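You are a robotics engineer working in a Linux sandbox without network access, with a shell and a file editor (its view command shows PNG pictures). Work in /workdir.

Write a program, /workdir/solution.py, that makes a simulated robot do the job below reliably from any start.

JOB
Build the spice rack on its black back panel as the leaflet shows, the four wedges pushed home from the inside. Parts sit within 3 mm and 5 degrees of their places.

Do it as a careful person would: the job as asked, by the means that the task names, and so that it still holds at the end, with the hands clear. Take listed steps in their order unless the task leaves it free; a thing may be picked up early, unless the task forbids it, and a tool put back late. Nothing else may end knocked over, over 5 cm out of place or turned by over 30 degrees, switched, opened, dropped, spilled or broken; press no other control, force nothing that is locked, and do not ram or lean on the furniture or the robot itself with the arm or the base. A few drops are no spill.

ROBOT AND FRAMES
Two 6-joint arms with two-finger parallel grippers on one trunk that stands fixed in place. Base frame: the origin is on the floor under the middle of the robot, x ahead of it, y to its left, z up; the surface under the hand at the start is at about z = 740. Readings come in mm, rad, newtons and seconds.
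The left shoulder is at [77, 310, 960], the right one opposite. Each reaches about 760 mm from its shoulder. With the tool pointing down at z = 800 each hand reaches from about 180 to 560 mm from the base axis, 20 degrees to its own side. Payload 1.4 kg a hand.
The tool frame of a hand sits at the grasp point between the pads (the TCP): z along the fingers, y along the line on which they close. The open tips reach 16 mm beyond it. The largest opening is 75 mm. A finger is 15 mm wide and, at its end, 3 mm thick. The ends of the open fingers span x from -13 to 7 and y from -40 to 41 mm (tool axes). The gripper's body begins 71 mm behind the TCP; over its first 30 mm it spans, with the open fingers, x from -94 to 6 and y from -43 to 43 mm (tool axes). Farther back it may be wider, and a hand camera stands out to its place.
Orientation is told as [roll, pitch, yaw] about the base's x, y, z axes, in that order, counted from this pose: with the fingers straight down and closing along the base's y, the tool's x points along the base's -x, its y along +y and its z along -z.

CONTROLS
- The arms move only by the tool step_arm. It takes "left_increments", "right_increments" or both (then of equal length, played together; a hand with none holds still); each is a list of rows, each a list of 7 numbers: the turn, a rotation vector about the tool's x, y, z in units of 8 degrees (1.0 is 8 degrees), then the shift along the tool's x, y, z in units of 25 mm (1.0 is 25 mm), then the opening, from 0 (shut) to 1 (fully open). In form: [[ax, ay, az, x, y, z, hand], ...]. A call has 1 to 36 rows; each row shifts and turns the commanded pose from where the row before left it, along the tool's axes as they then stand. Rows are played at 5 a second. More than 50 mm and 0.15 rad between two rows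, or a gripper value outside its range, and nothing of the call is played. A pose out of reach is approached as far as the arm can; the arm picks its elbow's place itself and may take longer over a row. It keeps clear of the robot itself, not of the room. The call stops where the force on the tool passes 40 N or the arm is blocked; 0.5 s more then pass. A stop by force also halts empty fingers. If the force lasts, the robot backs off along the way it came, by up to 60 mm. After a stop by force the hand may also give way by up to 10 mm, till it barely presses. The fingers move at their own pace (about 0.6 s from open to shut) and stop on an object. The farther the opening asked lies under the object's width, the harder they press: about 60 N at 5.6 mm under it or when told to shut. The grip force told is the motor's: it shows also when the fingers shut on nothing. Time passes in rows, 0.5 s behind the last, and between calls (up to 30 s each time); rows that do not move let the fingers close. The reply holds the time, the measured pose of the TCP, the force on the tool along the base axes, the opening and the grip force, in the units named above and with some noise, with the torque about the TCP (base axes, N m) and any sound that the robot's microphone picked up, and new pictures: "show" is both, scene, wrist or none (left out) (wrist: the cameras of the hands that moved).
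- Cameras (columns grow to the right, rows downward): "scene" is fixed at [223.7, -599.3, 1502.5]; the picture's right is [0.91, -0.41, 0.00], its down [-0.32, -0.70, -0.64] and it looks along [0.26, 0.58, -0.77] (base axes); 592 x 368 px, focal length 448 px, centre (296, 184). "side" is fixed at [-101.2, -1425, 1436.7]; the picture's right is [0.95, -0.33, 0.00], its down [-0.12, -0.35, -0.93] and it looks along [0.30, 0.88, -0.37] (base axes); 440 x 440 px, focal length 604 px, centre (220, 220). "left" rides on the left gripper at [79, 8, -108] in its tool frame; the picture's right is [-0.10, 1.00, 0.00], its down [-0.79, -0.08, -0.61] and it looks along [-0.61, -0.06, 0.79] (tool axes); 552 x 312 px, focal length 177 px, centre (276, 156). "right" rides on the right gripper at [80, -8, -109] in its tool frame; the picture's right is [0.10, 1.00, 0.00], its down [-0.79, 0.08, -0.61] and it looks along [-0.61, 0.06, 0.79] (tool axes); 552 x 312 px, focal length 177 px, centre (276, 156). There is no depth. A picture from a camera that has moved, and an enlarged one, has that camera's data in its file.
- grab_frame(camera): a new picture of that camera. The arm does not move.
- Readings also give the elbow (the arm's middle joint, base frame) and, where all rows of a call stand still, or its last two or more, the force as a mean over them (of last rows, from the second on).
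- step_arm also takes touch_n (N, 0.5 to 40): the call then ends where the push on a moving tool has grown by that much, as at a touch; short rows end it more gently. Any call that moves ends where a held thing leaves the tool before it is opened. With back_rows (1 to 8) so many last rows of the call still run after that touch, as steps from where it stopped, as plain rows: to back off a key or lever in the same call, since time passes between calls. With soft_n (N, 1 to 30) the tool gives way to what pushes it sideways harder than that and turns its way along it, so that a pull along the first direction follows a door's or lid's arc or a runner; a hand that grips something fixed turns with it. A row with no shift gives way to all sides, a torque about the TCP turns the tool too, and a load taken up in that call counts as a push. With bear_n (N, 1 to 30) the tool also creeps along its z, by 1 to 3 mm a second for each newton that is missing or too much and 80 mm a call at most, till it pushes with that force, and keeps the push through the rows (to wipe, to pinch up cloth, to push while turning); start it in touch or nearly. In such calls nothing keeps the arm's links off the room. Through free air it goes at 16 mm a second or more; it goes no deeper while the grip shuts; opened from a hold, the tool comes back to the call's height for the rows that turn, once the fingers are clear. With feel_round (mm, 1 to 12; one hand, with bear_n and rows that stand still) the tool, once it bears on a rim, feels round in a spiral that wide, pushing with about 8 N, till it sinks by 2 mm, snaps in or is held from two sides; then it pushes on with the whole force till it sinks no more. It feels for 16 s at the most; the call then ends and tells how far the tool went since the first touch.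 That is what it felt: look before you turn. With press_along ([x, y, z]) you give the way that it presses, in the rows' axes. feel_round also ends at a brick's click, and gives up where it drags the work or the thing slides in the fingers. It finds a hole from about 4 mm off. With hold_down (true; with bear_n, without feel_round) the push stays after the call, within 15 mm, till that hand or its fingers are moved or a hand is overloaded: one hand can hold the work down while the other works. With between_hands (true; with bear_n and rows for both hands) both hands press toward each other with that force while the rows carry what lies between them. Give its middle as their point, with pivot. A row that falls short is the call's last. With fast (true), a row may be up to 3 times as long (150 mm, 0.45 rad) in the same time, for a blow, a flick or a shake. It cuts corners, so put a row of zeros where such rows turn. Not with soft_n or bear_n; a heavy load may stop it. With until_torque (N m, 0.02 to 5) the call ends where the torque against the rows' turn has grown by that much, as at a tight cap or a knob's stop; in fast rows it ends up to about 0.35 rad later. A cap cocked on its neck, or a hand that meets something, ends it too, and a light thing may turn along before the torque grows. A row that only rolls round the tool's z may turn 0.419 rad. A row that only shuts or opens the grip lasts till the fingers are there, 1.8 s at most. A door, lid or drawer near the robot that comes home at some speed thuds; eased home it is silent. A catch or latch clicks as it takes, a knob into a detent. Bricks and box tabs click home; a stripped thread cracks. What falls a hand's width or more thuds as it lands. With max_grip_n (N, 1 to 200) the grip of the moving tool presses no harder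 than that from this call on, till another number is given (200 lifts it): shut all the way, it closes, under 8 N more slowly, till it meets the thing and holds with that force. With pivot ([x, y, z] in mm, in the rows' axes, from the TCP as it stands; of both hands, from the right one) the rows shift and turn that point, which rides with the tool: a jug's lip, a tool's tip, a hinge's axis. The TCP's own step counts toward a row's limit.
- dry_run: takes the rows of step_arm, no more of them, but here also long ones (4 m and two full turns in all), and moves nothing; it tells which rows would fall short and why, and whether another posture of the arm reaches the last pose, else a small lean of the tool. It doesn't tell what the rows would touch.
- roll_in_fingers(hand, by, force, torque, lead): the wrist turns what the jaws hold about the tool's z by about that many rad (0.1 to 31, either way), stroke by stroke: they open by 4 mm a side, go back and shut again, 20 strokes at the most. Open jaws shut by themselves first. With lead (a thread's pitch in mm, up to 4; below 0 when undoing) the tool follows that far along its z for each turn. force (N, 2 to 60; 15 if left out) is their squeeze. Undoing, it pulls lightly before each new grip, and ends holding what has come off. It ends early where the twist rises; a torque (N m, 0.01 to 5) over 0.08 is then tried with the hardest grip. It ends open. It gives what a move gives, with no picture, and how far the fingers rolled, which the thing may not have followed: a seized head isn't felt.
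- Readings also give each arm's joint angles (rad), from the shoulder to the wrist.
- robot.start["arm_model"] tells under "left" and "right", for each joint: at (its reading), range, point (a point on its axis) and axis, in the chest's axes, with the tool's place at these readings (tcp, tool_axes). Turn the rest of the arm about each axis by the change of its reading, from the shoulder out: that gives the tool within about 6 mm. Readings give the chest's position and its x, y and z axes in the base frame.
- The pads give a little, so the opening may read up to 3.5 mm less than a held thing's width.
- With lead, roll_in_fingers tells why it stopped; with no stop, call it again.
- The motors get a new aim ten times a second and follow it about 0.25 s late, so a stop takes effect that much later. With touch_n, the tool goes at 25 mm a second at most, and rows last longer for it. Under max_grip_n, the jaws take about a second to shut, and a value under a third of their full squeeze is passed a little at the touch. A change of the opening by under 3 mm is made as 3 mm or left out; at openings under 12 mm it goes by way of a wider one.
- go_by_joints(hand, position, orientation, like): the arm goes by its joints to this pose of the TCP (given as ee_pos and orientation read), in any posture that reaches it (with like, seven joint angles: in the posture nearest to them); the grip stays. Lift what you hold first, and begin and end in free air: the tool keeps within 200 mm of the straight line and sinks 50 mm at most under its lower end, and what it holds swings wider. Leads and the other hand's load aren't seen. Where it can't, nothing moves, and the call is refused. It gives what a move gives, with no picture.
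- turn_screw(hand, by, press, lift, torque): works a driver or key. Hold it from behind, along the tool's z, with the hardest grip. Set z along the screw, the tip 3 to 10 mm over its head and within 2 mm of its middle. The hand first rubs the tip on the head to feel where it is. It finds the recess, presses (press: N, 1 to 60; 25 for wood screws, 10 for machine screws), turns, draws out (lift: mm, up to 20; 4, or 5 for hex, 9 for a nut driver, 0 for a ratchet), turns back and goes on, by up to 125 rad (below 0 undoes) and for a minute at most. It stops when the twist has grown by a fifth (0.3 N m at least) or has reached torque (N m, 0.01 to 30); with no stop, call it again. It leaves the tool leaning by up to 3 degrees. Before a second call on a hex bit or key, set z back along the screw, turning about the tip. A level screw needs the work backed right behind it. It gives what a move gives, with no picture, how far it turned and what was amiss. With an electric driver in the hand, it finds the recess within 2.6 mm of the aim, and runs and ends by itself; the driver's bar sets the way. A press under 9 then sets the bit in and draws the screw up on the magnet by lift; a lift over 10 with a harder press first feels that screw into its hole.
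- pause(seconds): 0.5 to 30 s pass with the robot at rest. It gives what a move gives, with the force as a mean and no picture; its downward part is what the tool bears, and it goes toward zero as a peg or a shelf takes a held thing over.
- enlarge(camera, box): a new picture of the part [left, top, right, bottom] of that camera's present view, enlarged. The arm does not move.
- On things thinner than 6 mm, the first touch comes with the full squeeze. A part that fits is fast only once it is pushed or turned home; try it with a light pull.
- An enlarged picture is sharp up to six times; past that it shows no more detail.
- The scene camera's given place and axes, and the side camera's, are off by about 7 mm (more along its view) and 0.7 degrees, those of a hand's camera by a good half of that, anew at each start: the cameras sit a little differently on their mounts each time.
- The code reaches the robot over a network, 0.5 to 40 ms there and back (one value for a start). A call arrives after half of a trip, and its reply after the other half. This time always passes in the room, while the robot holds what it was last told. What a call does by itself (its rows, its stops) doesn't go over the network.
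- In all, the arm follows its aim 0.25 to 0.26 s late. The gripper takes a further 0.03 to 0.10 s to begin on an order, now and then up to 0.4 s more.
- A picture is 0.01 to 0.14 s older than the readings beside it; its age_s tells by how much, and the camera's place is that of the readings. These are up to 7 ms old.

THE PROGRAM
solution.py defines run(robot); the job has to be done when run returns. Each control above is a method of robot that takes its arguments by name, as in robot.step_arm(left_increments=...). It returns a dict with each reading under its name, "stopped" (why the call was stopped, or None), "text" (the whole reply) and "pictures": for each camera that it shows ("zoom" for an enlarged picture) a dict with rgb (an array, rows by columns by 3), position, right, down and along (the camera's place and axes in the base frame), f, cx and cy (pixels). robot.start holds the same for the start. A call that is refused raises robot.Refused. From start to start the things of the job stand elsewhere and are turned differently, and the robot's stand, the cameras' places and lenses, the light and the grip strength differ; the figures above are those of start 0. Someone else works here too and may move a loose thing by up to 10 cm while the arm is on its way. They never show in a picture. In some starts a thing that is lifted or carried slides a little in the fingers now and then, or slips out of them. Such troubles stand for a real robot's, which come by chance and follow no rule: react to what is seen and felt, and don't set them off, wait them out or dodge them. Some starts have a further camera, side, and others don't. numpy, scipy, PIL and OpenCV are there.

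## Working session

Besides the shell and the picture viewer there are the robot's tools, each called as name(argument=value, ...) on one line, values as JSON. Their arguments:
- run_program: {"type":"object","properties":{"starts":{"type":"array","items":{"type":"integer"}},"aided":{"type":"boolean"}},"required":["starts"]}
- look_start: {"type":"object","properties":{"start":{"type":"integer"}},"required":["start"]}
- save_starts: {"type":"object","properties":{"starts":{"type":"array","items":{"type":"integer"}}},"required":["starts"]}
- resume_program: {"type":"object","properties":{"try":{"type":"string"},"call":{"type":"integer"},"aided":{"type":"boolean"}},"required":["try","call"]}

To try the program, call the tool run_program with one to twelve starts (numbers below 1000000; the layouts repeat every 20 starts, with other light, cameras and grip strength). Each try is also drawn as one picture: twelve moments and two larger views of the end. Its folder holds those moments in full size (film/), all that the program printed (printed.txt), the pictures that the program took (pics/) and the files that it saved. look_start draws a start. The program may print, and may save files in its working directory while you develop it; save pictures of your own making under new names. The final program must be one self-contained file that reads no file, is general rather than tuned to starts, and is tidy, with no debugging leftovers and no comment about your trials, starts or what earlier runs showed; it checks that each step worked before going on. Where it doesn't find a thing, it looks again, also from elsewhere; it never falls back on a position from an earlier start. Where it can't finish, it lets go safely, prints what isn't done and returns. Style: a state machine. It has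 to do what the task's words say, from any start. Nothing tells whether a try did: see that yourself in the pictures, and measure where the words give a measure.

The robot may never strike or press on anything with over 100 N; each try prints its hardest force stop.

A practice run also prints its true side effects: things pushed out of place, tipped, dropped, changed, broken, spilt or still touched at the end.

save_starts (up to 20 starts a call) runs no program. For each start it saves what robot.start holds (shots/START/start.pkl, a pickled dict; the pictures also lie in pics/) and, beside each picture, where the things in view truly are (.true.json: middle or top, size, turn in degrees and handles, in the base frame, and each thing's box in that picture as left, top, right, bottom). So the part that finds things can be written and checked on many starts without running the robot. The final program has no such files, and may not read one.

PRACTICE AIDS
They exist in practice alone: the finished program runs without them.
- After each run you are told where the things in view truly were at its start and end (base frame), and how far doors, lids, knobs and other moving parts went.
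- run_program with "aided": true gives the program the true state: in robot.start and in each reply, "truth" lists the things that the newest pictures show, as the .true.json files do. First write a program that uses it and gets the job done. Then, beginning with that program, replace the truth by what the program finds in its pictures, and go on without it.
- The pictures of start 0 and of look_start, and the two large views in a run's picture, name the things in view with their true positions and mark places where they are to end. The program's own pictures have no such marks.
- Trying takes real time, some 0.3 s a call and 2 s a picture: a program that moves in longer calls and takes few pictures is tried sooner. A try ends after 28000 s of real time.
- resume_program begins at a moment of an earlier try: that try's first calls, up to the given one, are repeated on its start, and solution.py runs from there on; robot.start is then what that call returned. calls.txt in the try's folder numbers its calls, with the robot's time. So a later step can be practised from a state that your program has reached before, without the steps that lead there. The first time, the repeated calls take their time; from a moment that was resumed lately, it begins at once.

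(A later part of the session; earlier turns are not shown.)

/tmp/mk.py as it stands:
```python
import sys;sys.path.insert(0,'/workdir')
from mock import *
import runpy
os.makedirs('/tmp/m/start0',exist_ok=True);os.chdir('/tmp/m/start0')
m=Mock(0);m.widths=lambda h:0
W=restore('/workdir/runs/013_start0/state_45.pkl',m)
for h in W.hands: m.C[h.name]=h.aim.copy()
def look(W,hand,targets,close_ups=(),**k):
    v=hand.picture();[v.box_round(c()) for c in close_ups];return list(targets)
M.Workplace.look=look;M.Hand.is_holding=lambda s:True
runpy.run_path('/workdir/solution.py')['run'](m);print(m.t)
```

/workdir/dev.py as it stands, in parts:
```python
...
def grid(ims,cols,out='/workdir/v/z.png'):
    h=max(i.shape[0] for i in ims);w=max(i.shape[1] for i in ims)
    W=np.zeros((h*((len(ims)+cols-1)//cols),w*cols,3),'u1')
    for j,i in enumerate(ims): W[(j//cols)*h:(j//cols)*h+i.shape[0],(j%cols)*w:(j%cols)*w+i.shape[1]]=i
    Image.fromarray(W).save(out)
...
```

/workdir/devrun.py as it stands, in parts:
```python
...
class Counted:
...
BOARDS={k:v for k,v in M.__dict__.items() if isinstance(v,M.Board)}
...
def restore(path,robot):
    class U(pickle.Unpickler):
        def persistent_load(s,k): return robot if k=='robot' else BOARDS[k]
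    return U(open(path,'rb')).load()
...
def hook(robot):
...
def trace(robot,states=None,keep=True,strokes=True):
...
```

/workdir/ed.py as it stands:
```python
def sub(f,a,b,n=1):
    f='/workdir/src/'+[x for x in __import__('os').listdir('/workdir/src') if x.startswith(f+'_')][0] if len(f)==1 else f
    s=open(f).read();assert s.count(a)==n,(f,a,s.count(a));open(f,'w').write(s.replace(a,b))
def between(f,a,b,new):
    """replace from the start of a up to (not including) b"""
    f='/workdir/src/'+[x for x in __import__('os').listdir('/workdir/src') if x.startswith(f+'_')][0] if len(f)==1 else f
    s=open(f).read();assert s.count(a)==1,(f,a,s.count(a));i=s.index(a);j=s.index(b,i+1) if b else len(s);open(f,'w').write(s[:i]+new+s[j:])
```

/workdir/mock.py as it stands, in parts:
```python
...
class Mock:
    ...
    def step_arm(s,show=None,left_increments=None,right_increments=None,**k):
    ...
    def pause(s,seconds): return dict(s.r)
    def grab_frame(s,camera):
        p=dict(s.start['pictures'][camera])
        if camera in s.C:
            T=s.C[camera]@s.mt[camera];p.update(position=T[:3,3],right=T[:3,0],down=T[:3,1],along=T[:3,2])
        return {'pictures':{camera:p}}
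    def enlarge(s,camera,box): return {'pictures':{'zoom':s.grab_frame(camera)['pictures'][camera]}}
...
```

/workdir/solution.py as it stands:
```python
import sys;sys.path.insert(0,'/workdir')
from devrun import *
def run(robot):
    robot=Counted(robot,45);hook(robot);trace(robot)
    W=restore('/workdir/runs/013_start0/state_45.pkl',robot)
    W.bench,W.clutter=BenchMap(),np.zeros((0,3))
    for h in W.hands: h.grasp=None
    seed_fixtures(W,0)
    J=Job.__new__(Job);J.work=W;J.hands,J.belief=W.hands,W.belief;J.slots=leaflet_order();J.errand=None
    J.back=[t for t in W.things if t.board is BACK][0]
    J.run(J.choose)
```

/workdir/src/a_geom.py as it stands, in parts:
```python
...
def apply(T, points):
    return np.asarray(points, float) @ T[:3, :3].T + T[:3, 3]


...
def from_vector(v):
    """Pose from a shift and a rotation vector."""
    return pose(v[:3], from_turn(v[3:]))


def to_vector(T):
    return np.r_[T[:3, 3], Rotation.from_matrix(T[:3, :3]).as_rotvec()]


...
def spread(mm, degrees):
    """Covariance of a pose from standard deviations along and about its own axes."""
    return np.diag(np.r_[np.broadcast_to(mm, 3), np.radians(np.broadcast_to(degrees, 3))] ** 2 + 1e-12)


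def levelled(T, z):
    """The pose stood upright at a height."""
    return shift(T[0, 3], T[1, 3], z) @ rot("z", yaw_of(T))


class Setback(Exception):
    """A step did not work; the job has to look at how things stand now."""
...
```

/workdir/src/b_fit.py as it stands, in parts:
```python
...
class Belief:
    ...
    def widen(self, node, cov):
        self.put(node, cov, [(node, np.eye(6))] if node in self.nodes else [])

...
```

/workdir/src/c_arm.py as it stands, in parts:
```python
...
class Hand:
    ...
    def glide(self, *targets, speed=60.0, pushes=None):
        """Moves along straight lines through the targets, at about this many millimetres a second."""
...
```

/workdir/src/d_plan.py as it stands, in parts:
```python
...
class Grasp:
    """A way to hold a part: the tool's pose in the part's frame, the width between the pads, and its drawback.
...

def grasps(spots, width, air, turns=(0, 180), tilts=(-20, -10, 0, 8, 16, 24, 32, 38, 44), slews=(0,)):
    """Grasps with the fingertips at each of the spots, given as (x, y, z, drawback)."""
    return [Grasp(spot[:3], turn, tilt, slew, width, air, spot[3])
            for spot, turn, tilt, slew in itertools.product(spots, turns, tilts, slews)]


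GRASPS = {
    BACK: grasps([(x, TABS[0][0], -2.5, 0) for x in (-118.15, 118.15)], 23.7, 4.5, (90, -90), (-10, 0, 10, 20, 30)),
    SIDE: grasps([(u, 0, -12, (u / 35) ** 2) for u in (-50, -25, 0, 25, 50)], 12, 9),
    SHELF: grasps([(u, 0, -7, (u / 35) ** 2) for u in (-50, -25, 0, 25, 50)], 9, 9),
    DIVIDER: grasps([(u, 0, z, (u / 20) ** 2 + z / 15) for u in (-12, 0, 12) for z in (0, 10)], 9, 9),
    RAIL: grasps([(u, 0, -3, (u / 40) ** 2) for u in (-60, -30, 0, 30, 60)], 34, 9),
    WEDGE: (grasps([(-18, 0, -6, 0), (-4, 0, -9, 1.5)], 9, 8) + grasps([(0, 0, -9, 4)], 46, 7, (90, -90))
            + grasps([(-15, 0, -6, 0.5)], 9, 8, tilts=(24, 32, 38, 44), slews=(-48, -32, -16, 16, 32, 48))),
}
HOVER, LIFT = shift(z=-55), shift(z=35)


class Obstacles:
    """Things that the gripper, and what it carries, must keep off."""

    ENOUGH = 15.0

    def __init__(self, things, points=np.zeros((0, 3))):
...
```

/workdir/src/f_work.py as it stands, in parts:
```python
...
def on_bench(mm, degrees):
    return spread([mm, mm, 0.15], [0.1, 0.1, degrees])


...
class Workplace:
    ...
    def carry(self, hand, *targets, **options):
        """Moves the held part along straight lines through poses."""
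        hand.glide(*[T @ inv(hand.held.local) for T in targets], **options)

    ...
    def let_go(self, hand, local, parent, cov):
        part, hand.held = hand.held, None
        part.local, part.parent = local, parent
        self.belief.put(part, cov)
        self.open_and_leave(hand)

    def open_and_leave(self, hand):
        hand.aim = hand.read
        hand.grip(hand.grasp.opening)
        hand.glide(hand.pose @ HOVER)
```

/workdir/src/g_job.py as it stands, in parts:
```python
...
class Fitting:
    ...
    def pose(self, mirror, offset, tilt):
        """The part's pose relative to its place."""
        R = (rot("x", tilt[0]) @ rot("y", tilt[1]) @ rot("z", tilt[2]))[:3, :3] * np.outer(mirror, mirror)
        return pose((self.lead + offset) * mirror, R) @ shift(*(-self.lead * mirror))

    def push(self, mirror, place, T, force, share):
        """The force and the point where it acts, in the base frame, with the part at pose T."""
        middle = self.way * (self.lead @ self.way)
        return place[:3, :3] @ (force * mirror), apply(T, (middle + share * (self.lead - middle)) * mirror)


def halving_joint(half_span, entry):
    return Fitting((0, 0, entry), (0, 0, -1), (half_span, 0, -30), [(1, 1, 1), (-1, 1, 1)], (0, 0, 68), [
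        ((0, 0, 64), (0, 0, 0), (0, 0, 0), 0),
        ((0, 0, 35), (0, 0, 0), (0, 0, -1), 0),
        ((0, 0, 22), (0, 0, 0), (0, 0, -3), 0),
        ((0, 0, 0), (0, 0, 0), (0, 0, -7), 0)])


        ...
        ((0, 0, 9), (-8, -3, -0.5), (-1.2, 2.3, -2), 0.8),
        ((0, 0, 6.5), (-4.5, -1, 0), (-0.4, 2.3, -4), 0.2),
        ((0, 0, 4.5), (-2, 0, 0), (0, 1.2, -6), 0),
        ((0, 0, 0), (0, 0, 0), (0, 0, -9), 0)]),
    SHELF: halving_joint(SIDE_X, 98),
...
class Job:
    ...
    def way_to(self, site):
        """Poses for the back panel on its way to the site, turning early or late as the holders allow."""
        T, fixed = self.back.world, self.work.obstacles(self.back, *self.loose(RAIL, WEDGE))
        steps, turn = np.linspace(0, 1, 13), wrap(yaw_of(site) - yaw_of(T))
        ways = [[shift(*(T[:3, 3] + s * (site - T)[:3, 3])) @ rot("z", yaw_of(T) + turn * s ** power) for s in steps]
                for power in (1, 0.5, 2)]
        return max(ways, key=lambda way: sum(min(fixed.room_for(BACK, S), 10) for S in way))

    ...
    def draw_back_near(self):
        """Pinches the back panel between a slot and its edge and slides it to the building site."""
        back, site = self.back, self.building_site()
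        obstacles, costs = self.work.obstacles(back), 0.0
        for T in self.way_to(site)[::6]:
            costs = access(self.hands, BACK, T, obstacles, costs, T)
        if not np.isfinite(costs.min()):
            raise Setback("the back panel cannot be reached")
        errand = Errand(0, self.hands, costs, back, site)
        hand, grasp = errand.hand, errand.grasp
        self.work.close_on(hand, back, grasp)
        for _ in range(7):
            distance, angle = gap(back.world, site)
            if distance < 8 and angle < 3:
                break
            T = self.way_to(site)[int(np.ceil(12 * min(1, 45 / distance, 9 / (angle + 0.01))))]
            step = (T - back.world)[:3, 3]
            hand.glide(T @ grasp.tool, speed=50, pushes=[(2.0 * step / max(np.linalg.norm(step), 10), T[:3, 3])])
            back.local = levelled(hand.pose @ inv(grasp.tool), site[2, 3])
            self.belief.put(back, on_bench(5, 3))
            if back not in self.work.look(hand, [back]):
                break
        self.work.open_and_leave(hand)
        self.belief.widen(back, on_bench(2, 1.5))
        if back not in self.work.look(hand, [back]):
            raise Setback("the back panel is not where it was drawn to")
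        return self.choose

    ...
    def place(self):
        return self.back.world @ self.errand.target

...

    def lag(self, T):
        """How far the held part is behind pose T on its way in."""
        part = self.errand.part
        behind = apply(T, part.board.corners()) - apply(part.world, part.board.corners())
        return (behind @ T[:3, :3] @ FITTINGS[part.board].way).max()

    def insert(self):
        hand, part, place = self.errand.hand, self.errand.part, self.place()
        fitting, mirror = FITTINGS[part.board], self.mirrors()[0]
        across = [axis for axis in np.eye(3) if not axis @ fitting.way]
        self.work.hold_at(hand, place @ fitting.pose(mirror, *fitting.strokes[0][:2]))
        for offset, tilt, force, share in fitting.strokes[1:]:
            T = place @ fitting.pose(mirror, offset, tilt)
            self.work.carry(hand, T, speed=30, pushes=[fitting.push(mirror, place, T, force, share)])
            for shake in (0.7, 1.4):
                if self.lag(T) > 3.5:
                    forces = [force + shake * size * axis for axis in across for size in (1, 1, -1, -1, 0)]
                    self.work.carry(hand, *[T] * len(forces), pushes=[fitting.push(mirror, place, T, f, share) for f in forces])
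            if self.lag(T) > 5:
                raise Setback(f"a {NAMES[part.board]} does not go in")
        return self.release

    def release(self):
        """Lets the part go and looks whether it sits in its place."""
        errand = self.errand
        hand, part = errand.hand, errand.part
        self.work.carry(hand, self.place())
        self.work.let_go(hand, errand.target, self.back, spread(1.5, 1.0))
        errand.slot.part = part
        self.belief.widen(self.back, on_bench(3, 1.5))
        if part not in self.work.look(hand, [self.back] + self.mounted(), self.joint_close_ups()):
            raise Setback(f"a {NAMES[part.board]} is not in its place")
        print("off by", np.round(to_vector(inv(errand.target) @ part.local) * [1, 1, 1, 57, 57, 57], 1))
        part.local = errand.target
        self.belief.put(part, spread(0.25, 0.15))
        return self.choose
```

```bash
cd /workdir && python - <<'E'
from ed import *
sub('d','SHELF: grasps([(u, 0, -7, (u / 35) ** 2) for u in (-50, -25, 0, 25, 50)], 9, 9),','SHELF: grasps([(u, 0, 0, (u / 35) ** 2) for u in (-55, -32, -14, 14, 32, 55)], 9, 9),')
between('g','    def lag(self','    def insert','''    def lag(self, T, point):
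        """How far the held part is behind pose T on its way in, at a point of it that is given for that pose."""
        part = self.errand.part
        return (apply(inv(T), point) - apply(inv(T) @ part.world @ inv(T), point)) @ FITTINGS[part.board].way

''')
between('g','            self.work.carry(hand, T, speed=30, pushes=[fitting.push','        return self.release','''            force, point = fitting.push(mirror, place, T, force, share)
            self.work.carry(hand, T, speed=30, pushes=[(force, point)])
            for shake in (0.7, 1.4):
                if self.lag(T, point) > 3:
                    pushes = [(force + shake * size * axis, point) for axis in across for size in (1, 1, -1, -1, 0)]
                    self.work.carry(hand, *[T] * len(pushes), pushes=pushes)
            if self.lag(T, point) > 5:
                raise Setback(f"a {NAMES[part.board]} does not go in")
''')
sub('g','across = [axis for axis in np.eye(3) if not axis @ fitting.way]','across = place[:3, :3].T[fitting.way == 0]')
E
python /tmp/mk.py 2>&1 | grep -v stroke | tail -8
```

```text
choose c324 0s -> pick_up right wedge u-15 turn0 tilt38 slew-16 cost 7.7 from (642.8 -82.0 751.0 | -0.0 0.0 66.7) SLOT (-101.0 58.0 86.0 | 0.0 0.0 180.0)
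pick_up c324
line_up c331
insert c335
release c341
off by [0. 0. 0. 0. 0. 0.]
choose c345 0s -> None
335.9
```

resume_program(try="013_start0", call=45, aided=true)

```text
start 0: the program ran to its end; ended at 69 s after 10 calls; force stops 0; side effects: none; picture: runs/017_start0/film.png
truly, at the start (base frame, mm): spice rack back middle [499.0, -40.0, 746.0], turned -95.0 degrees; birch side panel middle [500.0, 210.0, 795.0], turned 0.0 degrees; white shelf strip middle [500.0, -215.0, 776.0], turned 0.0 degrees; oak guard rail middle [328.0, 114.0, 744.0], turned 103.0 degrees; walnut wedge middle [645.0, 256.0, 751.0], turned 160.0 degrees; walnut wedge middle [620.0, 310.0, 751.0], turned -15.0 degrees; birch side panel middle [500.0, 155.0, 795.0], turned 0.0 degrees; white shelf strip middle [500.0, -270.0, 776.0], turned 0.0 degrees; oak guard rail middle [309.0, -202.0, 744.0], turned -82.0 degrees; walnut wedge middle [488.0, -335.0, 751.0], turned -18.0 degrees; walnut wedge middle [647.0, -79.0, 751.0], turned 67.0 degrees; black divider middle [500.0, 265.0, 776.0], turned 0.0 degrees; green rocker switch middle [360.0, 510.0, 760.0], turned -90.0 degrees; white rocker switch middle [440.0, 510.0, 760.0], turned -90.0 degrees; clear fuse cover middle [335.0, 630.0, 752.0], turned -90.0 degrees; yellow rocker switch middle [520.0, 510.0, 760.0], turned -90.0 degrees
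truly, at the end (base frame, mm): spice rack back middle [499.0, -40.0, 746.0], turned -95.0 degrees; birch side panel middle [500.0, 210.0, 795.0], turned 0.0 degrees; white shelf strip middle [500.0, -215.0, 776.0], turned 0.0 degrees; oak guard rail middle [330.0, 114.0, 744.0], turned 101.0 degrees; walnut wedge middle [645.0, 256.0, 751.0], turned 160.0 degrees; walnut wedge middle [620.0, 310.0, 751.0], turned -15.0 degrees; birch side panel middle [500.0, 155.0, 795.0], turned 0.0 degrees; white shelf strip middle [500.0, -270.0, 776.0], turned 0.0 degrees; oak guard rail middle [309.0, -202.0, 744.0], turned -82.0 degrees; walnut wedge middle [488.0, -335.0, 751.0], turned -18.0 degrees; walnut wedge middle [647.0, -79.0, 751.0], turned 67.0 degrees; black divider middle [500.0, 265.0, 776.0], turned 0.0 degrees; blue plug middle [297.0, -521.0, 747.0], turned 0.0 degrees; blue plug middle [342.0, -521.0, 747.0], turned 0.0 degrees; green plug middle [382.0, -521.0, 747.0], turned 0.0 degrees; green plug middle [427.0, -521.0, 747.0], turned 0.0 degrees
choose c45 3s -> pick_up left rail u0 turn180 tilt8 cost 3.0 from (324.4 111.9 744.6 | 0.0 -0.0 102.4) to (396.0 336.0 744.5 | 0.0 0.0 180.0)
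pick_up c45
  look1 c48  rail 0.57/145 | moved rail 2.0/0.2 f 3.0/0.2
  look2 c52  rail 0.55/146 | moved rail 1.0/0.0 f 1.6/0.1
Setback: the left arm stopped: stopped in row 4 (left hand): the held thing left the tool; the commanded pose is now the measured one
```

```bash
cd /workdir && cat runs/017_start0/calls.txt | tail -14 | cut -c1-260; python -c "
from dev import *
grid([np.array(Image.open(f'runs/017_start0/L/{n}.png'))[::-1,::-1] for n in (1,2)],1)"
```

```text
42 51.9 s step_arm
43 51.9 s grab_frame
44 55.1 s step_arm
45 55.9 s step_arm
46 62.5 s step_arm
47 62.5 s grab_frame
48 62.6 s enlarge
49 64.1 s step_arm
50 64.9 s step_arm
51 64.9 s grab_frame
52 65.0 s enlarge
53 66.5 s step_arm
54 68.1 s step_arm
55 69.4 s step_arm
```

View /workdir/v/z.png

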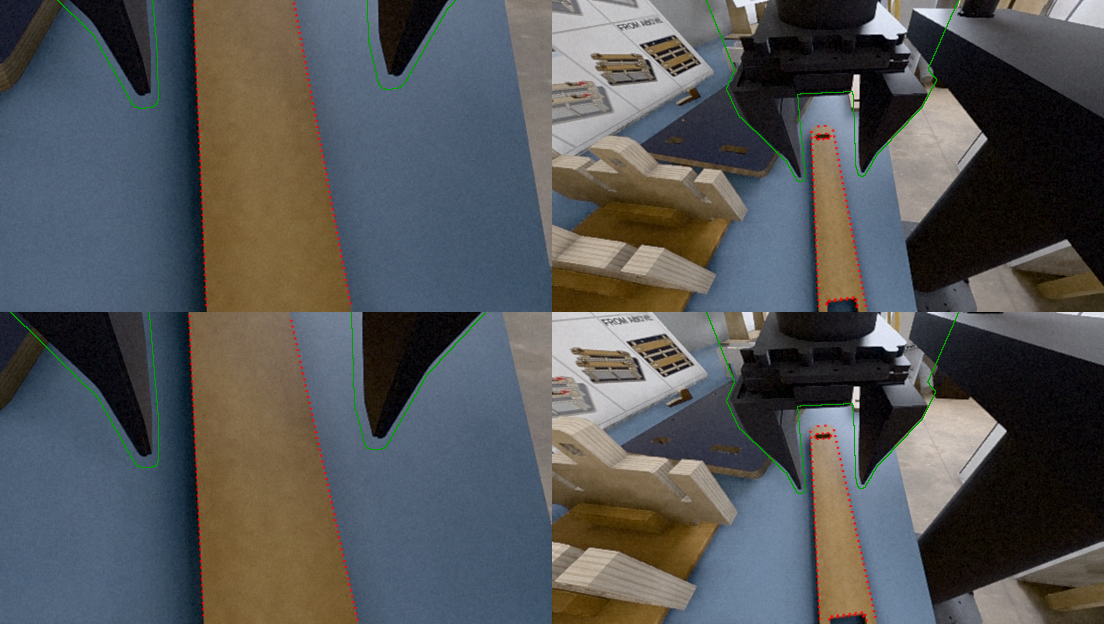

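```bash
cd /workdir && cp solution.py job0.py && cat > solution.py <<'E'
import sys;sys.path.insert(0,'/workdir')
from devrun import *
def run(robot):
    r=robot.start;print(r['left_ee_pos'],r['left_orientation'],r['left_ft_force'],r['left_width'])
    ims=[]
    def st(rows,**k):
        r=robot.step_arm(left_increments=rows,show='none',**k);print(r['left_ee_pos'],r['left_orientation'],r['left_ft_force'],r['left_width'],r['left_gripper_force'],r['stopped'])
        t=[t for t in r.get('truth',[]) if 'rail' in t['name'] and t['centre'][1]>0];print('   ',[(x['centre'],x['yaw'],x['tilt'],x['foot_top_z']) for x in t])
        ims.append(robot.enlarge(camera='left',box=[206,100,346,179])['pictures']['zoom']['rgb'][::-1,::-1])
    st([[0,0,0,0,0,0,0]]*2)
    st([[0,0,0,0,0,-.2,0]])
    st([[0,0,0,0,0,-.3,0]])
    st([[0,0,0,0,0,-.35,0]]*3)
    grid(ims,2,'g.png')
E
```

```text
(no output)
```

resume_program(try="017_start0", call=53, aided=true)

```text
start 0: the program ran to its end; ended at 71 s after 8 calls; force stops 0; side effects: spice rail is still touched; picture: runs/018_start0/film.png
truly, at the start (base frame, mm): spice rack back middle [499.0, -40.0, 746.0], turned -95.0 degrees; birch side panel middle [500.0, 210.0, 795.0], turned 0.0 degrees; white shelf strip middle [500.0, -215.0, 776.0], turned 0.0 degrees; oak guard rail middle [328.0, 114.0, 744.0], turned 103.0 degrees; walnut wedge middle [645.0, 256.0, 751.0], turned 160.0 degrees; walnut wedge middle [620.0, 310.0, 751.0], turned -15.0 degrees; birch side panel middle [500.0, 155.0, 795.0], turned 0.0 degrees; white shelf strip middle [500.0, -270.0, 776.0], turned 0.0 degrees; oak guard rail middle [309.0, -202.0, 744.0], turned -82.0 degrees; walnut wedge middle [488.0, -335.0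, 751.0], turned -18.0 degrees; walnut wedge middle [647.0, -79.0, 751.0], turned 67.0 degrees; black divider middle [500.0, 265.0, 776.0], turned 0.0 degrees; green rocker switch middle [360.0, 510.0, 760.0], turned -90.0 degrees; white rocker switch middle [440.0, 510.0, 760.0], turned -90.0 degrees; clear fuse cover middle [335.0, 630.0, 752.0], turned -90.0 degrees; yellow rocker switch middle [520.0, 510.0, 760.0], turned -90.0 degrees
truly, at the end (base frame, mm): spice rack back middle [499.0, -40.0, 746.0], turned -95.0 degrees; birch side panel middle [500.0, 210.0, 795.0], turned 0.0 degrees; white shelf strip middle [500.0, -215.0, 776.0], turned 0.0 degrees; oak guard rail middle [323.0, 118.0, 782.0], turned 103.0 degrees; walnut wedge middle [645.0, 256.0, 751.0], turned 160.0 degrees; walnut wedge middle [620.0, 310.0, 751.0], turned -15.0 degrees; birch side panel middle [500.0, 155.0, 795.0], turned 0.0 degrees; white shelf strip middle [500.0, -270.0, 776.0], turned 0.0 degrees; oak guard rail middle [309.0, -202.0, 744.0], turned -82.0 degrees; walnut wedge middle [488.0, -335.0, 751.0], turned -18.0 degrees; walnut wedge middle [647.0, -79.0, 751.0], turned 67.0 degrees; black divider middle [500.0, 265.0, 776.0], turned 0.0 degrees; blue plug middle [297.0, -521.0, 747.0], turned 0.0 degrees; blue plug middle [342.0, -521.0, 747.0], turned 0.0 degrees; green plug middle [382.0, -521.0, 747.0], turned 0.0 degrees; green plug middle [427.0, -521.0, 747.0], turned 0.0 degrees
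[329.2, 107.0, 760.5] [0.022, -0.147, -1.414] [0.2, 0.7, 2.5] 51.9
[328.6, 106.8, 759.7] [0.022, -0.147, -1.41] [-1.4, 0.9, 3.4] 32.8 60.0 None
    [([328.0, 114.0, 744.0], 103.0, 0, [740.0, 749.0])]
[328.1, 107.5, 763.1] [0.022, -0.147, -1.408] [2.7, -3.5, -3.7] 32.8 59.9 None
    [([327.0, 115.0, 747.0], 103.0, 0, [743.0, 752.0])]
[327.3, 108.6, 770.8] [0.022, -0.147, -1.408] [4.0, -3.2, -4.2] 32.8 59.8 None
    [([326.0, 115.0, 755.0], 103.0, 0, [750.0, 760.0])]
[325.4, 112.6, 798.0] [0.021, -0.145, -1.407] [-0.8, -1.0, -3.5] 32.8 59.8 None
    [([323.0, 118.0, 782.0], 103.0, 0, [777.0, 787.0])]
```

View /workdir/runs/018_start0/g.png

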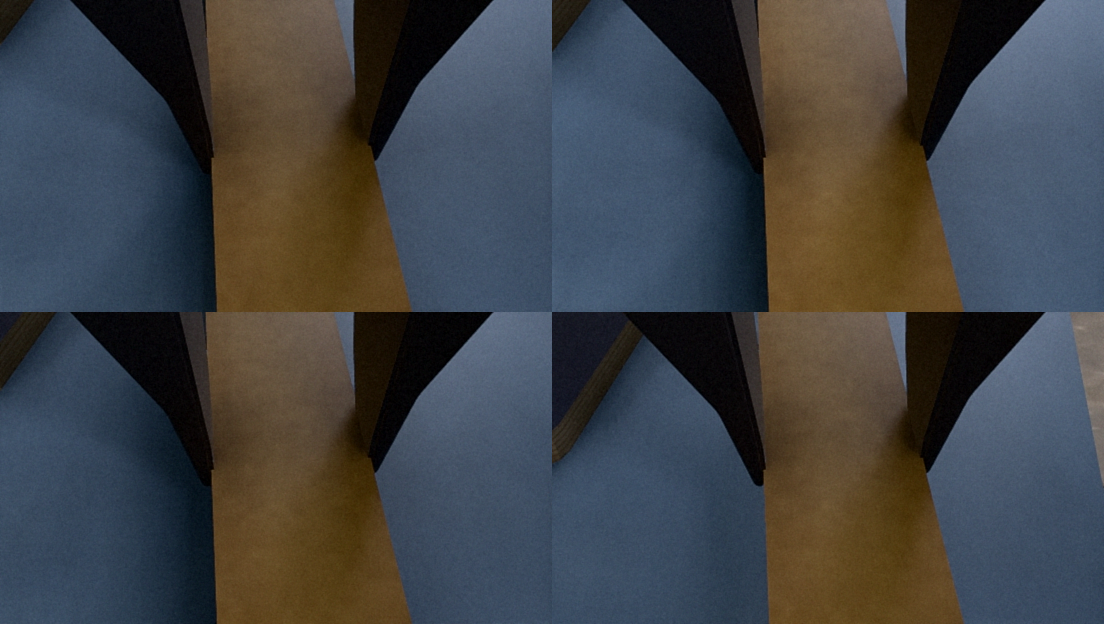

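```bash
cd /workdir && cat > solution.py <<'E'
import sys;sys.path.insert(0,'/workdir')
from devrun import *
def run(robot):
    r=robot.start;print(r['text'][:900])
    ims=[robot.enlarge(camera='left',box=[206,100,346,179])['pictures']['zoom']['rgb'][::-1,::-1]]
    r=robot.pause(seconds=1);print(r['left_width'],r['left_gripper_force'])
    ims.append(robot.grab_frame(camera='left')['pictures']['left']['rgb'][::-1,::-1])
    grid(ims,2,'g.png')
E
```

```text
(no output)
```

resume_program(try="017_start0", call=55)

```text
start 0: the program ran to its end; ended at 71 s after 3 calls; force stops 0; side effects: spice rail is still touched; picture: runs/019_start0/film.png
truly, at the start (base frame, mm): spice rack back middle [499.0, -40.0, 746.0], turned -95.0 degrees; birch side panel middle [500.0, 210.0, 795.0], turned 0.0 degrees; white shelf strip middle [500.0, -215.0, 776.0], turned 0.0 degrees; oak guard rail middle [328.0, 114.0, 744.0], turned 103.0 degrees; walnut wedge middle [645.0, 256.0, 751.0], turned 160.0 degrees; walnut wedge middle [620.0, 310.0, 751.0], turned -15.0 degrees; birch side panel middle [500.0, 155.0, 795.0], turned 0.0 degrees; white shelf strip middle [500.0, -270.0, 776.0], turned 0.0 degrees; oak guard rail middle [309.0, -202.0, 744.0], turned -82.0 degrees; walnut wedge middle [488.0, -335.0, 751.0], turned -18.0 degrees; walnut wedge middle [647.0, -79.0, 751.0], turned 67.0 degrees; black divider middle [500.0, 265.0, 776.0], turned 0.0 degrees; green rocker switch middle [360.0, 510.0, 760.0], turned -90.0 degrees; white rocker switch middle [440.0, 510.0, 760.0], turned -90.0 degrees; clear fuse cover middle [335.0, 630.0, 752.0], turned -90.0 degrees; yellow rocker switch middle [520.0, 510.0, 760.0], turned -90.0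 degrees
truly, at the end (base frame, mm): spice rack back middle [499.0, -40.0, 746.0], turned -95.0 degrees; birch side panel middle [500.0, 210.0, 795.0], turned 0.0 degrees; white shelf strip middle [500.0, -215.0, 776.0], turned 0.0 degrees; oak guard rail middle [327.0, 114.0, 777.0], turned 103.0 degrees; walnut wedge middle [645.0, 256.0, 751.0], turned 160.0 degrees; walnut wedge middle [620.0, 310.0, 751.0], turned -15.0 degrees; birch side panel middle [500.0, 155.0, 795.0], turned 0.0 degrees; white shelf strip middle [500.0, -270.0, 776.0], turned 0.0 degrees; oak guard rail middle [309.0, -202.0, 744.0], turned -82.0 degrees; walnut wedge middle [488.0, -335.0, 751.0], turned -18.0 degrees; walnut wedge middle [647.0, -79.0, 751.0], turned 67.0 degrees; black divider middle [500.0, 265.0, 776.0], turned 0.0 degrees; blue plug middle [297.0, -521.0, 747.0], turned 0.0 degrees; blue plug middle [342.0, -521.0, 747.0], turned 0.0 degrees; green plug middle [382.0, -521.0, 747.0], turned 0.0 degrees; green plug middle [427.0, -521.0, 747.0], turned 0.0 degrees
time_s: 69.4
left_ee_pos: [327.7, 107.1, 792.5]
left_orientation: [0.021, -0.145, -1.412]
left_ft_force: [0.6, 0.1, -2.8]
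left_ft_torque: [-0.04, -0.03, -0.04]
left_width: 32.8
left_gripper_force: 60.2
left_joint angles: [0.672, 0.461, 0.0, 2.037, 0.522, 1.489, -0.733]
left_elbow: [166.9, 214.0, 1196.8]
right_ee_pos: [296.7, -370.9, 989.9]
right_orientation: [-0.014, -0.04, -0.159]
right_ft_force: [-1.1, 0.5, -0.8]
right_ft_torque: [-0.03, -0.01, -0.04]
right_width: 75.1
right_gripper_force: 0.0
right_joint angles: [-0.265, 0.033, 0.0, 1.747, 1.319, 1.581, -0.106]
right_elbow: [87.8, -308.0, 1224.2]
left joints allow a turn about the tool's z of: [1.222, -2.967]
chest position: [-0.0, 0.0, 959.8]
chest axes: [[1.0, 0.0, 0.0], [0.0, 1.0, 0.0], [0.0, 0.0, 1.0]]
32.8 60.0
```

View /workdir/runs/019_start0/g.png

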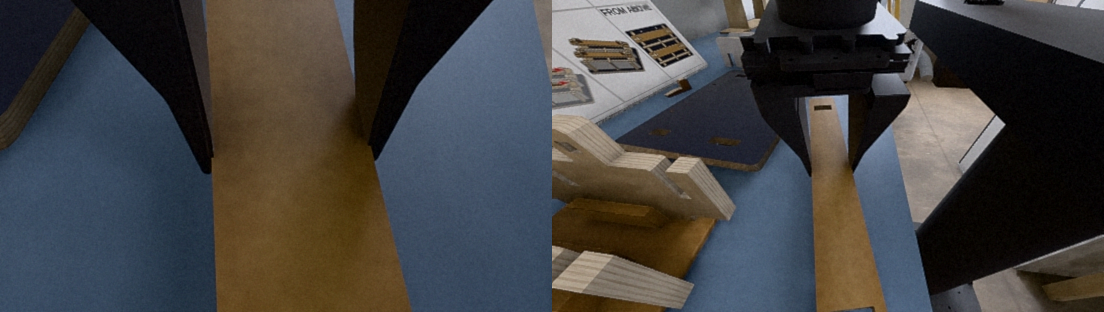

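```bash
cd /workdir
cp job0.py solution.py && python - <<'E'
from ed import *
between('g','    def run(self, state):','    # -- what is where','''    def run(self, state):
        setbacks = 0
        while state:
            try:
                state = state()
            except Setback as setback:
                print("Setback:", setback)
                setbacks += 1
                state = self.recover if setbacks < 4 and "left the tool" in str(setback) else None

    def recover(self):
        hand, part = self.errand.hand, self.errand.part
        self.work.let_go(hand, levelled(part.world, BENCH_Z + part.board.size[2] / 2), None, on_bench(10, 10))
        return self.choose if part in self.work.look(hand, [part]) else None

''')
E
```

```text
(no output)
```

resume_program(try="013_start0", call=45)

```text
start 0: the program ran to its end; ended at 278 s after 211 calls; force stops 0; side effects: spice shelf is still touched; picture: runs/020_start0/film.png
truly, at the start (base frame, mm): spice rack back middle [499.0, -40.0, 746.0], turned -95.0 degrees; birch side panel middle [500.0, 210.0, 795.0], turned 0.0 degrees; white shelf strip middle [500.0, -215.0, 776.0], turned 0.0 degrees; oak guard rail middle [328.0, 114.0, 744.0], turned 103.0 degrees; walnut wedge middle [645.0, 256.0, 751.0], turned 160.0 degrees; walnut wedge middle [620.0, 310.0, 751.0], turned -15.0 degrees; birch side panel middle [500.0, 155.0, 795.0], turned 0.0 degrees; white shelf strip middle [500.0, -270.0, 776.0], turned 0.0 degrees; oak guard rail middle [309.0, -202.0, 744.0], turned -82.0 degrees; walnut wedge middle [488.0, -335.0, 751.0], turned -18.0 degrees; walnut wedge middle [647.0, -79.0, 751.0], turned 67.0 degrees; black divider middle [500.0, 265.0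, 776.0], turned 0.0 degrees; green rocker switch middle [360.0, 510.0, 760.0], turned -90.0 degrees; white rocker switch middle [440.0, 510.0, 760.0], turned -90.0 degrees; clear fuse cover middle [335.0, 630.0, 752.0], turned -90.0 degrees; yellow rocker switch middle [520.0, 510.0, 760.0], turned -90.0 degrees
truly, at the end (base frame, mm): spice rack back middle [429.0, -28.0, 746.0], turned -94.0 degrees; birch side panel middle [436.0, 71.0, 790.0], turned -4.0 degrees; white shelf strip middle [444.0, -25.0, 812.0], turned 86.0 degrees; oak guard rail middle [399.0, 337.0, 744.0], turned -180.0 degrees; walnut wedge middle [645.0, 256.0, 751.0], turned 160.0 degrees; walnut wedge middle [620.0, 310.0, 751.0], turned -15.0 degrees; birch side panel middle [422.0, -128.0, 790.0], turned -4.0 degrees; white shelf strip middle [354.0, -24.0, 782.0], turned 86.0 degrees; oak guard rail middle [397.0, -392.0, 744.0], turned -180.0 degrees; walnut wedge middle [488.0, -335.0, 751.0], turned -18.0 degrees; walnut wedge middle [647.0, -79.0, 751.0], turned 67.0 degrees; black divider middle [500.0, 265.0, 776.0], turned 0.0 degrees; green rocker switch middle [360.0, 510.0, 760.0], turned -90.0 degrees; white rocker switch middle [440.0, 510.0, 760.0], turned -90.0 degrees; leaflet middle [784.0, -20.0, 873.0], turned -93.0 degrees; clear fuse cover middle [335.0, 630.0, 752.0], turned -90.0 degrees
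hoose c160 0s -> pick_up left side u-25 turn0 tilt24 cost 3.7 from (495.2 152.2 794.9 | -0.1 -0.1 -0.5) SLOT (100.0 0.0 43.5 | 0.0 0.0 90.0)
pick_up c160
  look24 c164  side 0.87/135 | moved 
  look25 c170  side 0.91/130 | moved side 2.2/0.3
line_up c176
  look26 c179  side 0.86/29 back 0.76/51 side 0.59/44 | moved f 1.3/0.1
  look27 c183  side 0.96/95 back 0.87/171 side 0.62/58 | moved f 1.7/0.2
insert c183
   stroke 1 (-2.2 1.9 0.5 | 0.5 0.5 -0.0) Fz 0.3 w 11.6
   stroke 1 (-3.7 3.6 -3.1 | 1.1 0.8 -0.2) Fz -0.5 w 11.6
   stroke 1 (-4.6 5.7 -3.1 | 1.2 1.0 -0.5) Fz 0.5 w 11.6
   stroke 1 (-5.0 5.1 -5.5 | 1.4 1.1 -0.5) Fz 2.3 w 11.6
   stroke 1 (-7.7 3.7 -3.4 | 0.8 1.7 -0.8) Fz 13.1 w 11.6
release c192
  look28 c198  back 0.80/213 side 0.59/59 side 1.00/154 | moved back 3.0/1.3 side 0.9/0.2 f 1.8/0.2
off by [-0.5  0.1  0.7  0.   0.2  0.1]
choose c198 3s -> pick_up right shelf u-14 turn0 tilt8 cost 1.2 from (492.5 -273.5 775.9 | -0.1 -0.1 -0.3) SLOT (0.0 -75.0 36.0 | 0.0 0.0 180.0)
pick_up c198
  look29 c203  shelf 0.96/150 | moved shelf 1.4/0.1 f 0.9/0.2
  look30 c207  shelf 0.89/226 | moved shelf 1.1/0.2
line_up c210
  look31 c213  shelf 0.97/34 back 0.74/23 side 0.61/31 side 1.00/15 | moved shelf 2.4/0.4 f 1.5/0.3 back 3.2/0.3
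  look32 c218  shelf 0.97/97 back 0.43/101 side 0.57/111 side 1.00/52 | moved shelf 1.4/0.6 f 0.8/0.3 back 0.8/0.1
insert c218
   stroke 1 (0.6 1.0 0.4 | -0.1 -0.3 0.2) Fz 1.7 w 8.4
   stroke 1 (0.4 1.4 -1.4 | 0.2 -0.1 0.2) Fz -1.9 w 8.4
   stroke 1 (0.3 1.3 -0.3 | 0.2 -0.1 0.1) Fz 8.1 w 8.4
release c223
  look33 c229  back 0.91/89 side 0.57/110 side 0.88/104 shelf 0.82/245 | moved back 0.8/0.1 shelf 2.3/2.5
off by [-1.3  1.5  1.2  2.5  0.2  0.1]
choose c229 2s -> pick_up right shelf u-14 turn0 tilt8 cost 1.3 from (492.3 -218.2 776.0 | -0.0 -0.0 -0.4) SLOT (0.0 15.0 36.0 | 0.0 0.0 180.0)
pick_up c229
  look34 c233  shelf 0.85/178 | moved shelf 1.8/0.2 f 0.8/0.3
  look35 c238  shelf 0.90/128 | moved shelf 1.2/0.1
line_up c242
  look36 c245  shelf 0.88/51 back 0.73/22 side 0.86/21 side 0.92/26 shelf 0.95/40 | moved shelf 2.3/3.8 back 1.2/0.4
  look37 c250  shelf 0.78/156 back 0.60/84 side 0.76/83 side 0.96/56 shelf 0.98/147 | moved shelf 4.2/1.8 f 1.1/0.2 back 0.8/0.2
insert c250
   stroke 1 (-1.2 0.6 2.8 | 0.1 0.1 0.0) Fz 4.1 w 8.4
   stroke 1 (-1.0 1.0 9.9 | -0.2 -0.1 0.1) Fz 19.7 w 8.4
   stroke 10 (-0.9 0.8 9.8 | 0.1 -0.1 -0.1) Fz 21.6 w 8.4
   stroke 10 (-0.7 1.0 9.7 | -0.3 0.2 -0.0) Fz 18.3 w 8.4
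Setback: a shelf does not go in
```

```bash
cd /workdir; head -48 runs/020_start0/printed.txt | cut -c1-170; cat > show.py <<'E'
from dev import *
r=sys.argv[1];d=glob.glob(f'/workdir/runs/{r}_*')[0];ims=[]
for n in sys.argv[2:]:
    im=np.array(Image.open(f'{d}/L/{n}.png'));t=[im[y:y+312,x:x+552][::-1,::-1].copy() for y in range(0,im.shape[0],312) for x in range(0,im.shape[1],552)]
    t=[x for x in t if x.any()];cv2.putText(t[0],n,(3,14),0,.5,(255,255,0),1);ims+=t
grid(ims,3)
E
python show.py 020 32 33 37
```

```text
choose c45 3s -> pick_up left rail u0 turn180 tilt8 cost 3.0 from (324.4 111.9 744.6 | 0.0 -0.0 102.4) to (396.0 336.0 744.5 | 0.0 0.0 180.0)
pick_up c45
  look1 c48  rail 0.57/146 | moved rail 2.4/0.2 f 3.2/0.2
  look2 c51  rail 0.55/145 | moved rail 1.4/0.2 f 1.8/0.1
put_down c55
  look3 c59  rail 0.92/86 divider 0.60/78 | moved f 2.1/0.3 divider 0.9/0.1
   stroke 1 (1.0 0.5 0.2 | 0.2 -0.1 0.3) Fz 2.0 w 32.8
  look4 c65  rail 0.90/145 divider 0.67/24 | moved f 1.9/0.2
choose c65 3s -> pick_up right rail u0 turn180 tilt8 cost 3.3 from (304.3 -206.2 744.5 | -0.0 0.0 -82.3) to (388.0 -396.0 744.5 | 0.0 0.0 180.0)
pick_up c65
  look5 c70  rail 0.71/142 | moved rail 1.9/0.1 f 4.2/0.4
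  look6 c75  rail 0.82/135 | moved rail 1.5/0.0 f 1.0/0.1
put_down c78
  look7 c82  rail 0.99/92 shelf 0.87/23 wedge 1.00/7 | moved rail 1.9/0.3 f 2.2/0.4 shelf 1.2/0.1 wedge 1.4/0.2
   stroke 1 (-1.1 -0.3 0.2 | -0.0 0.2 -0.0) Fz 4.8 w 32.8
  look8 c90  rail 0.84/144 shelf 0.89/18 | moved rail 1.1/0.0 shelf 1.1/0.1 wedge 1.2/0.1 f 2.1/0.4
choose c90 2s -> draw_back_near
draw_back_near c90
  look9 c94  back 0.69/255 | moved f 0.8/0.1
  look10 c100  back 0.67/240 | moved 
  look11 c106  back 0.81/141 | moved 
  look12 c108  back 0.81/141 | moved 
  look13 c110  back 0.82/141 | moved 
  look14 c112  back 0.82/141 | moved 
  look15 c114  back 0.82/141 | moved 
  look16 c116  back 0.82/141 | moved 
  look17 c118  back 0.82/141 | moved 
  look18 c121  back 0.88/141 | moved back 1.5/2.2
choose c121 2s -> pick_up left side u0 turn0 tilt8 cost 1.1 from (495.6 207.0 795.0 | 0.1 0.0 -0.3) SLOT (-100.0 0.0 43.5 | 0.0 0.0 90.0)
pick_up c121
  look19 c126  side 0.88/153 | moved side 0.9/0.2 f 1.2/0.3
  look20 c132  side 0.84/149 | moved 
line_up c138
  look21 c141  side 1.00/39 back 0.76/97 | moved f 1.5/0.2 back 3.0/0.2
  look22 c145  side 1.00/120 back 0.87/222 | moved f 2.0/0.2 back 1.3/0.0
insert c145
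   stroke 1 (0.4 0.4 1.6 | 0.2 -0.1 -0.2) Fz 1.0 w 11.6
   stroke 1 (-1.4 4.1 -0.2 | 0.8 -0.0 -0.3) Fz -0.2 w 11.6
   stroke 1 (-1.9 5.1 -1.4 | 1.2 0.1 0.1) Fz 0.0 w 11.6
   stroke 1 (-2.2 3.8 -4.0 | 0.9 -0.1 -0.0) Fz 0.1 w 11.6
   stroke 1 (-3.1 2.8 -1.4 | 0.2 0.3 -0.3) Fz 10.3 w 11.6
release c154
  look23 c160  back 0.87/222 side 0.90/330 | moved back 2.6/0.2 side 3.0/0.6 f 1.6/0.2
off by [-2.3  0.1  1.9 -0.1  0.6 -0.1]
choose c160 0s -> pick_up left side u-25 turn0 tilt24 cost 3.7 from (495.2 152.2 794.9 | -0.1 -0.1 -0.5) SLOT (100.0 0.0 43.5 | 0.0 0.0 90.0)
pick_up c160
  look24 c164  side 0.87/135 | moved 
  look25 c170  side 0.91/130 | moved side 2.2/0.3
```

View /workdir/v/z.png

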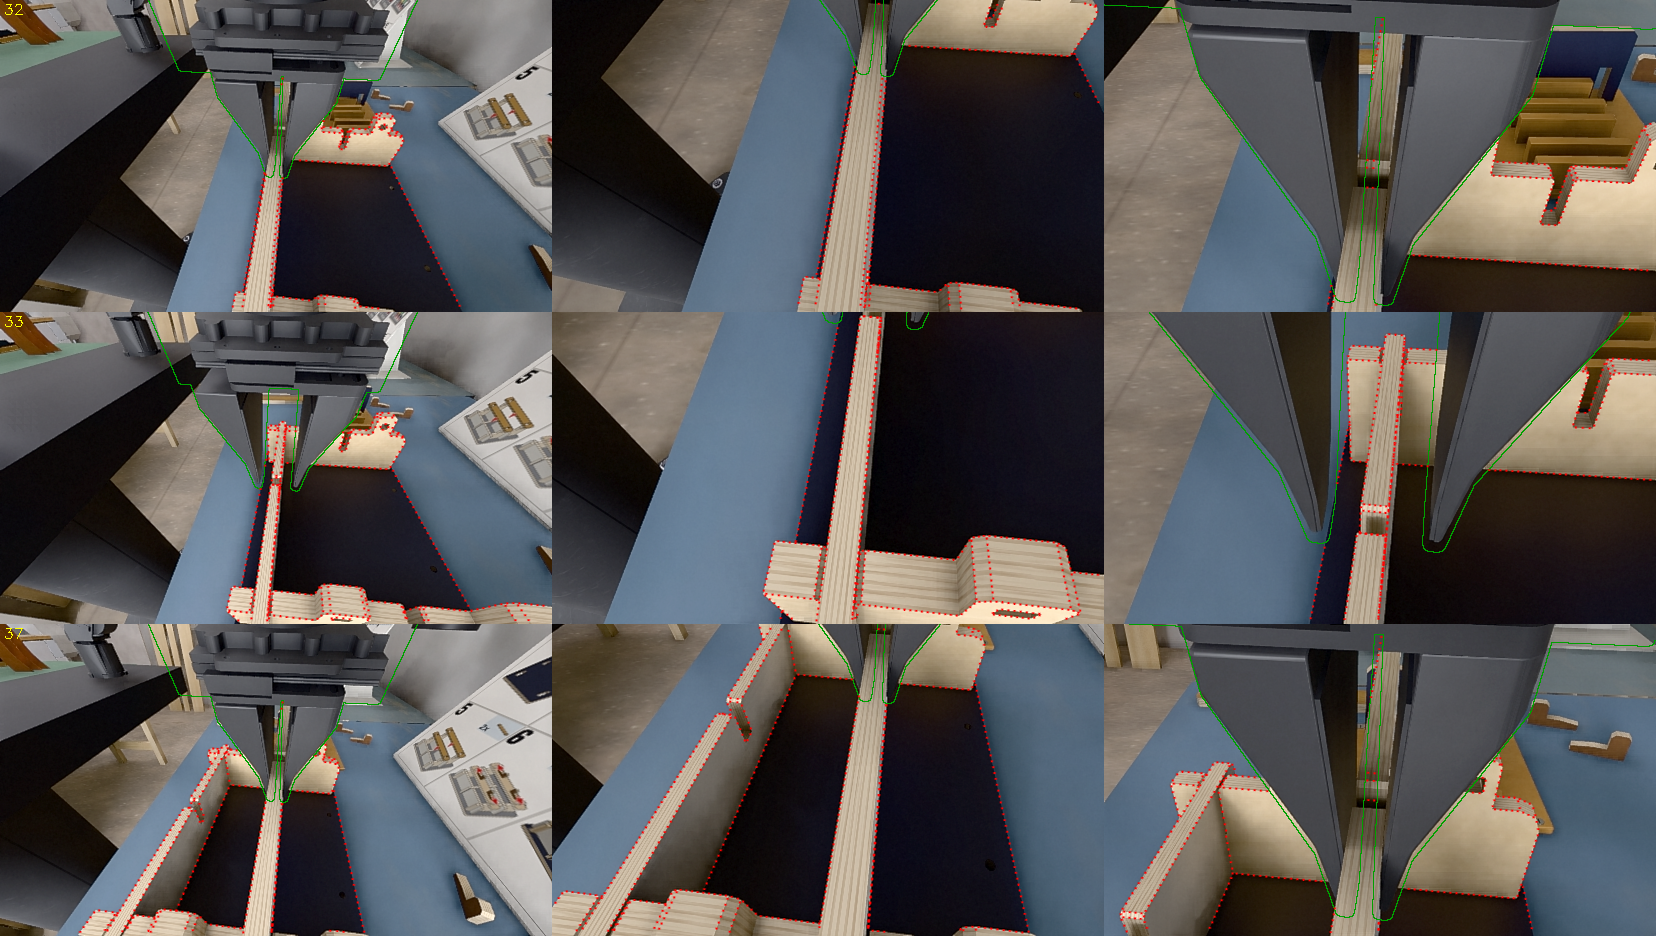

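```bash
cd /workdir && python - <<'E'
from ed import *
between('d','def grasps(','HOVER, LIFT','''def grasps(spots, width, air, turns=(0, 180), tilts=(-20, -10, 0, 8, 16, 24, 32, 38, 44), slews=(0,)):
    """Grasps with the fingertips at each of the spots, given as (x, y, z, drawback)."""
    return [Grasp(spot[:3], turn, tilt, slew, width, air, spot[3])
            for spot, turn, tilt, slew in itertools.product(spots, turns, tilts, slews)]


def grasps_from_either_end(spots, width, air):
    """Grasps at spots given as (distance from the middle toward the hand's camera, z, drawback)."""
    return [grasp for turn, way in ((0, -1), (180, 1))
            for grasp in grasps([(way * x, 0, z, cost) for x, z, cost in spots], width, air, [turn])]


# Long parts are best held so that the hand's camera sees their near end.
GRASPS = {
    BACK: grasps([(x, TABS[0][0], -2.5, 0) for x in (-118.15, 118.15)], 23.7, 4.5, (90, -90), (-10, 0, 10, 20, 30)),
    SIDE: grasps_from_either_end([(-25, -12, 1.5), (0, -12, 0.4), (20, -12, 0), (45, -12, 1.2)], 12, 9),
    SHELF: grasps_from_either_end([(-22, 0, 3), (48, -4, 0), (65, -4, 1.2)], 9, 9),
    DIVIDER: grasps_from_either_end([(x, z, (x / 20) ** 2 + z / 15) for x in (-12, 0, 12) for z in (0, 10)], 9, 9),
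    RAIL: grasps_from_either_end([(-30, -3.5, 3), (0, -3.5, 1.2), (30, -3.5, 0), (55, -3.5, 1.5)], 34, 9),
    WEDGE: (grasps([(-18, 0, -7.5, 0), (-4, 0, -9, 1.5)], 9, 8) + grasps([(0, 0, -9, 4)], 46, 7, (90, -90))
            + grasps([(-15, 0, -7.5, 0.5)], 9, 8, tilts=(24, 32, 38, 44), slews=(-48, -32, -16, 16, 32, 48))),
}
''')
between('g','        for _ in range(7):','        self.work.open_and_leave(hand)\n        self.belief.widen(back','''        asked = back.world
        for _ in range(7):
            distance, angle = gap(back.world, site)
            if distance < 8 and angle < 3:
                break
            T = self.way_to(site)[int(np.ceil(12 * min(1, 45 / distance, 9 / (angle + 0.01))))]
            lead = to_vector(inv(back.world) @ asked)
            asked = T @ from_vector(np.r_[lead[:3].clip(-20, 20), lead[3:].clip(-0.1, 0.1)])
            hand.glide(asked @ grasp.tool, speed=50)
            back.local = levelled(hand.pose @ inv(grasp.tool), site[2, 3])
            self.belief.put(back, on_bench(5, 3))
            if back not in self.work.look(hand, [back]):
                break
''')
sub('g','''        ((0, 0, 6.5), (-4.5, -1, 0), (-0.4, 2.3, -4), 0.2),
        ((0, 0, 4.5), (-2, 0, 0), (0, 1.2, -6), 0),
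        ((0, 0, 0), (0, 0, 0), (0, 0, -9), 0)]),''','''        ((0, 0, 6.5), (-4.5, -1, 0), (-0.4, 2, -2.5), 0.2),
        ((0, 0, 3), (-1.5, 0, 0), (0, 0.8, -3), 0),
        ((0, 0, 0), (0, 0, 0), (0, 0, -6), 0)]),''')
sub('g','''        ((0, 0, 35), (0, 0, 0), (0, 0, -1), 0),
        ((0, 0, 22), (0, 0, 0), (0, 0, -3), 0),
        ((0, 0, 0), (0, 0, 0), (0, 0, -7), 0)])''','''        ((0, 0, 52), (0, 0, 0), (0, 0, 0), 0),
        ((0, 0, 33), (0, 0, 0), (0, 0, 0), 0),
        ((0, 0, 24), (0, 0, 0), (0, 0, 0), 0),
        ((0, 0, 0), (0, 0, 0), (0, 0, -6), 0)])''')
sub('g','''        self.work.let_go(hand, errand.target, self.back, spread(1.5, 1.0))''','''        self.work.let_go(hand, errand.target, self.back, FITTINGS[part.board].play())''')
sub('g','''    def push(self, mirror''','''    def play(self):
        """Covariance of a part that is in its place, but perhaps not quite home."""
        return spread(0.2 + 2 * np.abs(self.way), [0.3, 0.8, 0.2])

    def push(self, mirror''')
E
cat >> devrun.py <<'E'
def resume(robot,run,n,state,**k):
    robot=Counted(robot,n);hook(robot);trace(robot,**k)
    J=restore(glob.glob(f'/workdir/runs/{run}_*')[0]+f'/state_{n}.pkl',robot)
    for t in J.work.things: assert t.board in BOARDS.values()
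    J.run(getattr(J,state))
E
cat > solution.py <<'E'
import sys;sys.path.insert(0,'/workdir')
from devrun import *
def run(robot): resume(robot,'020',229,'choose')
E
```

```text
(no output)
```

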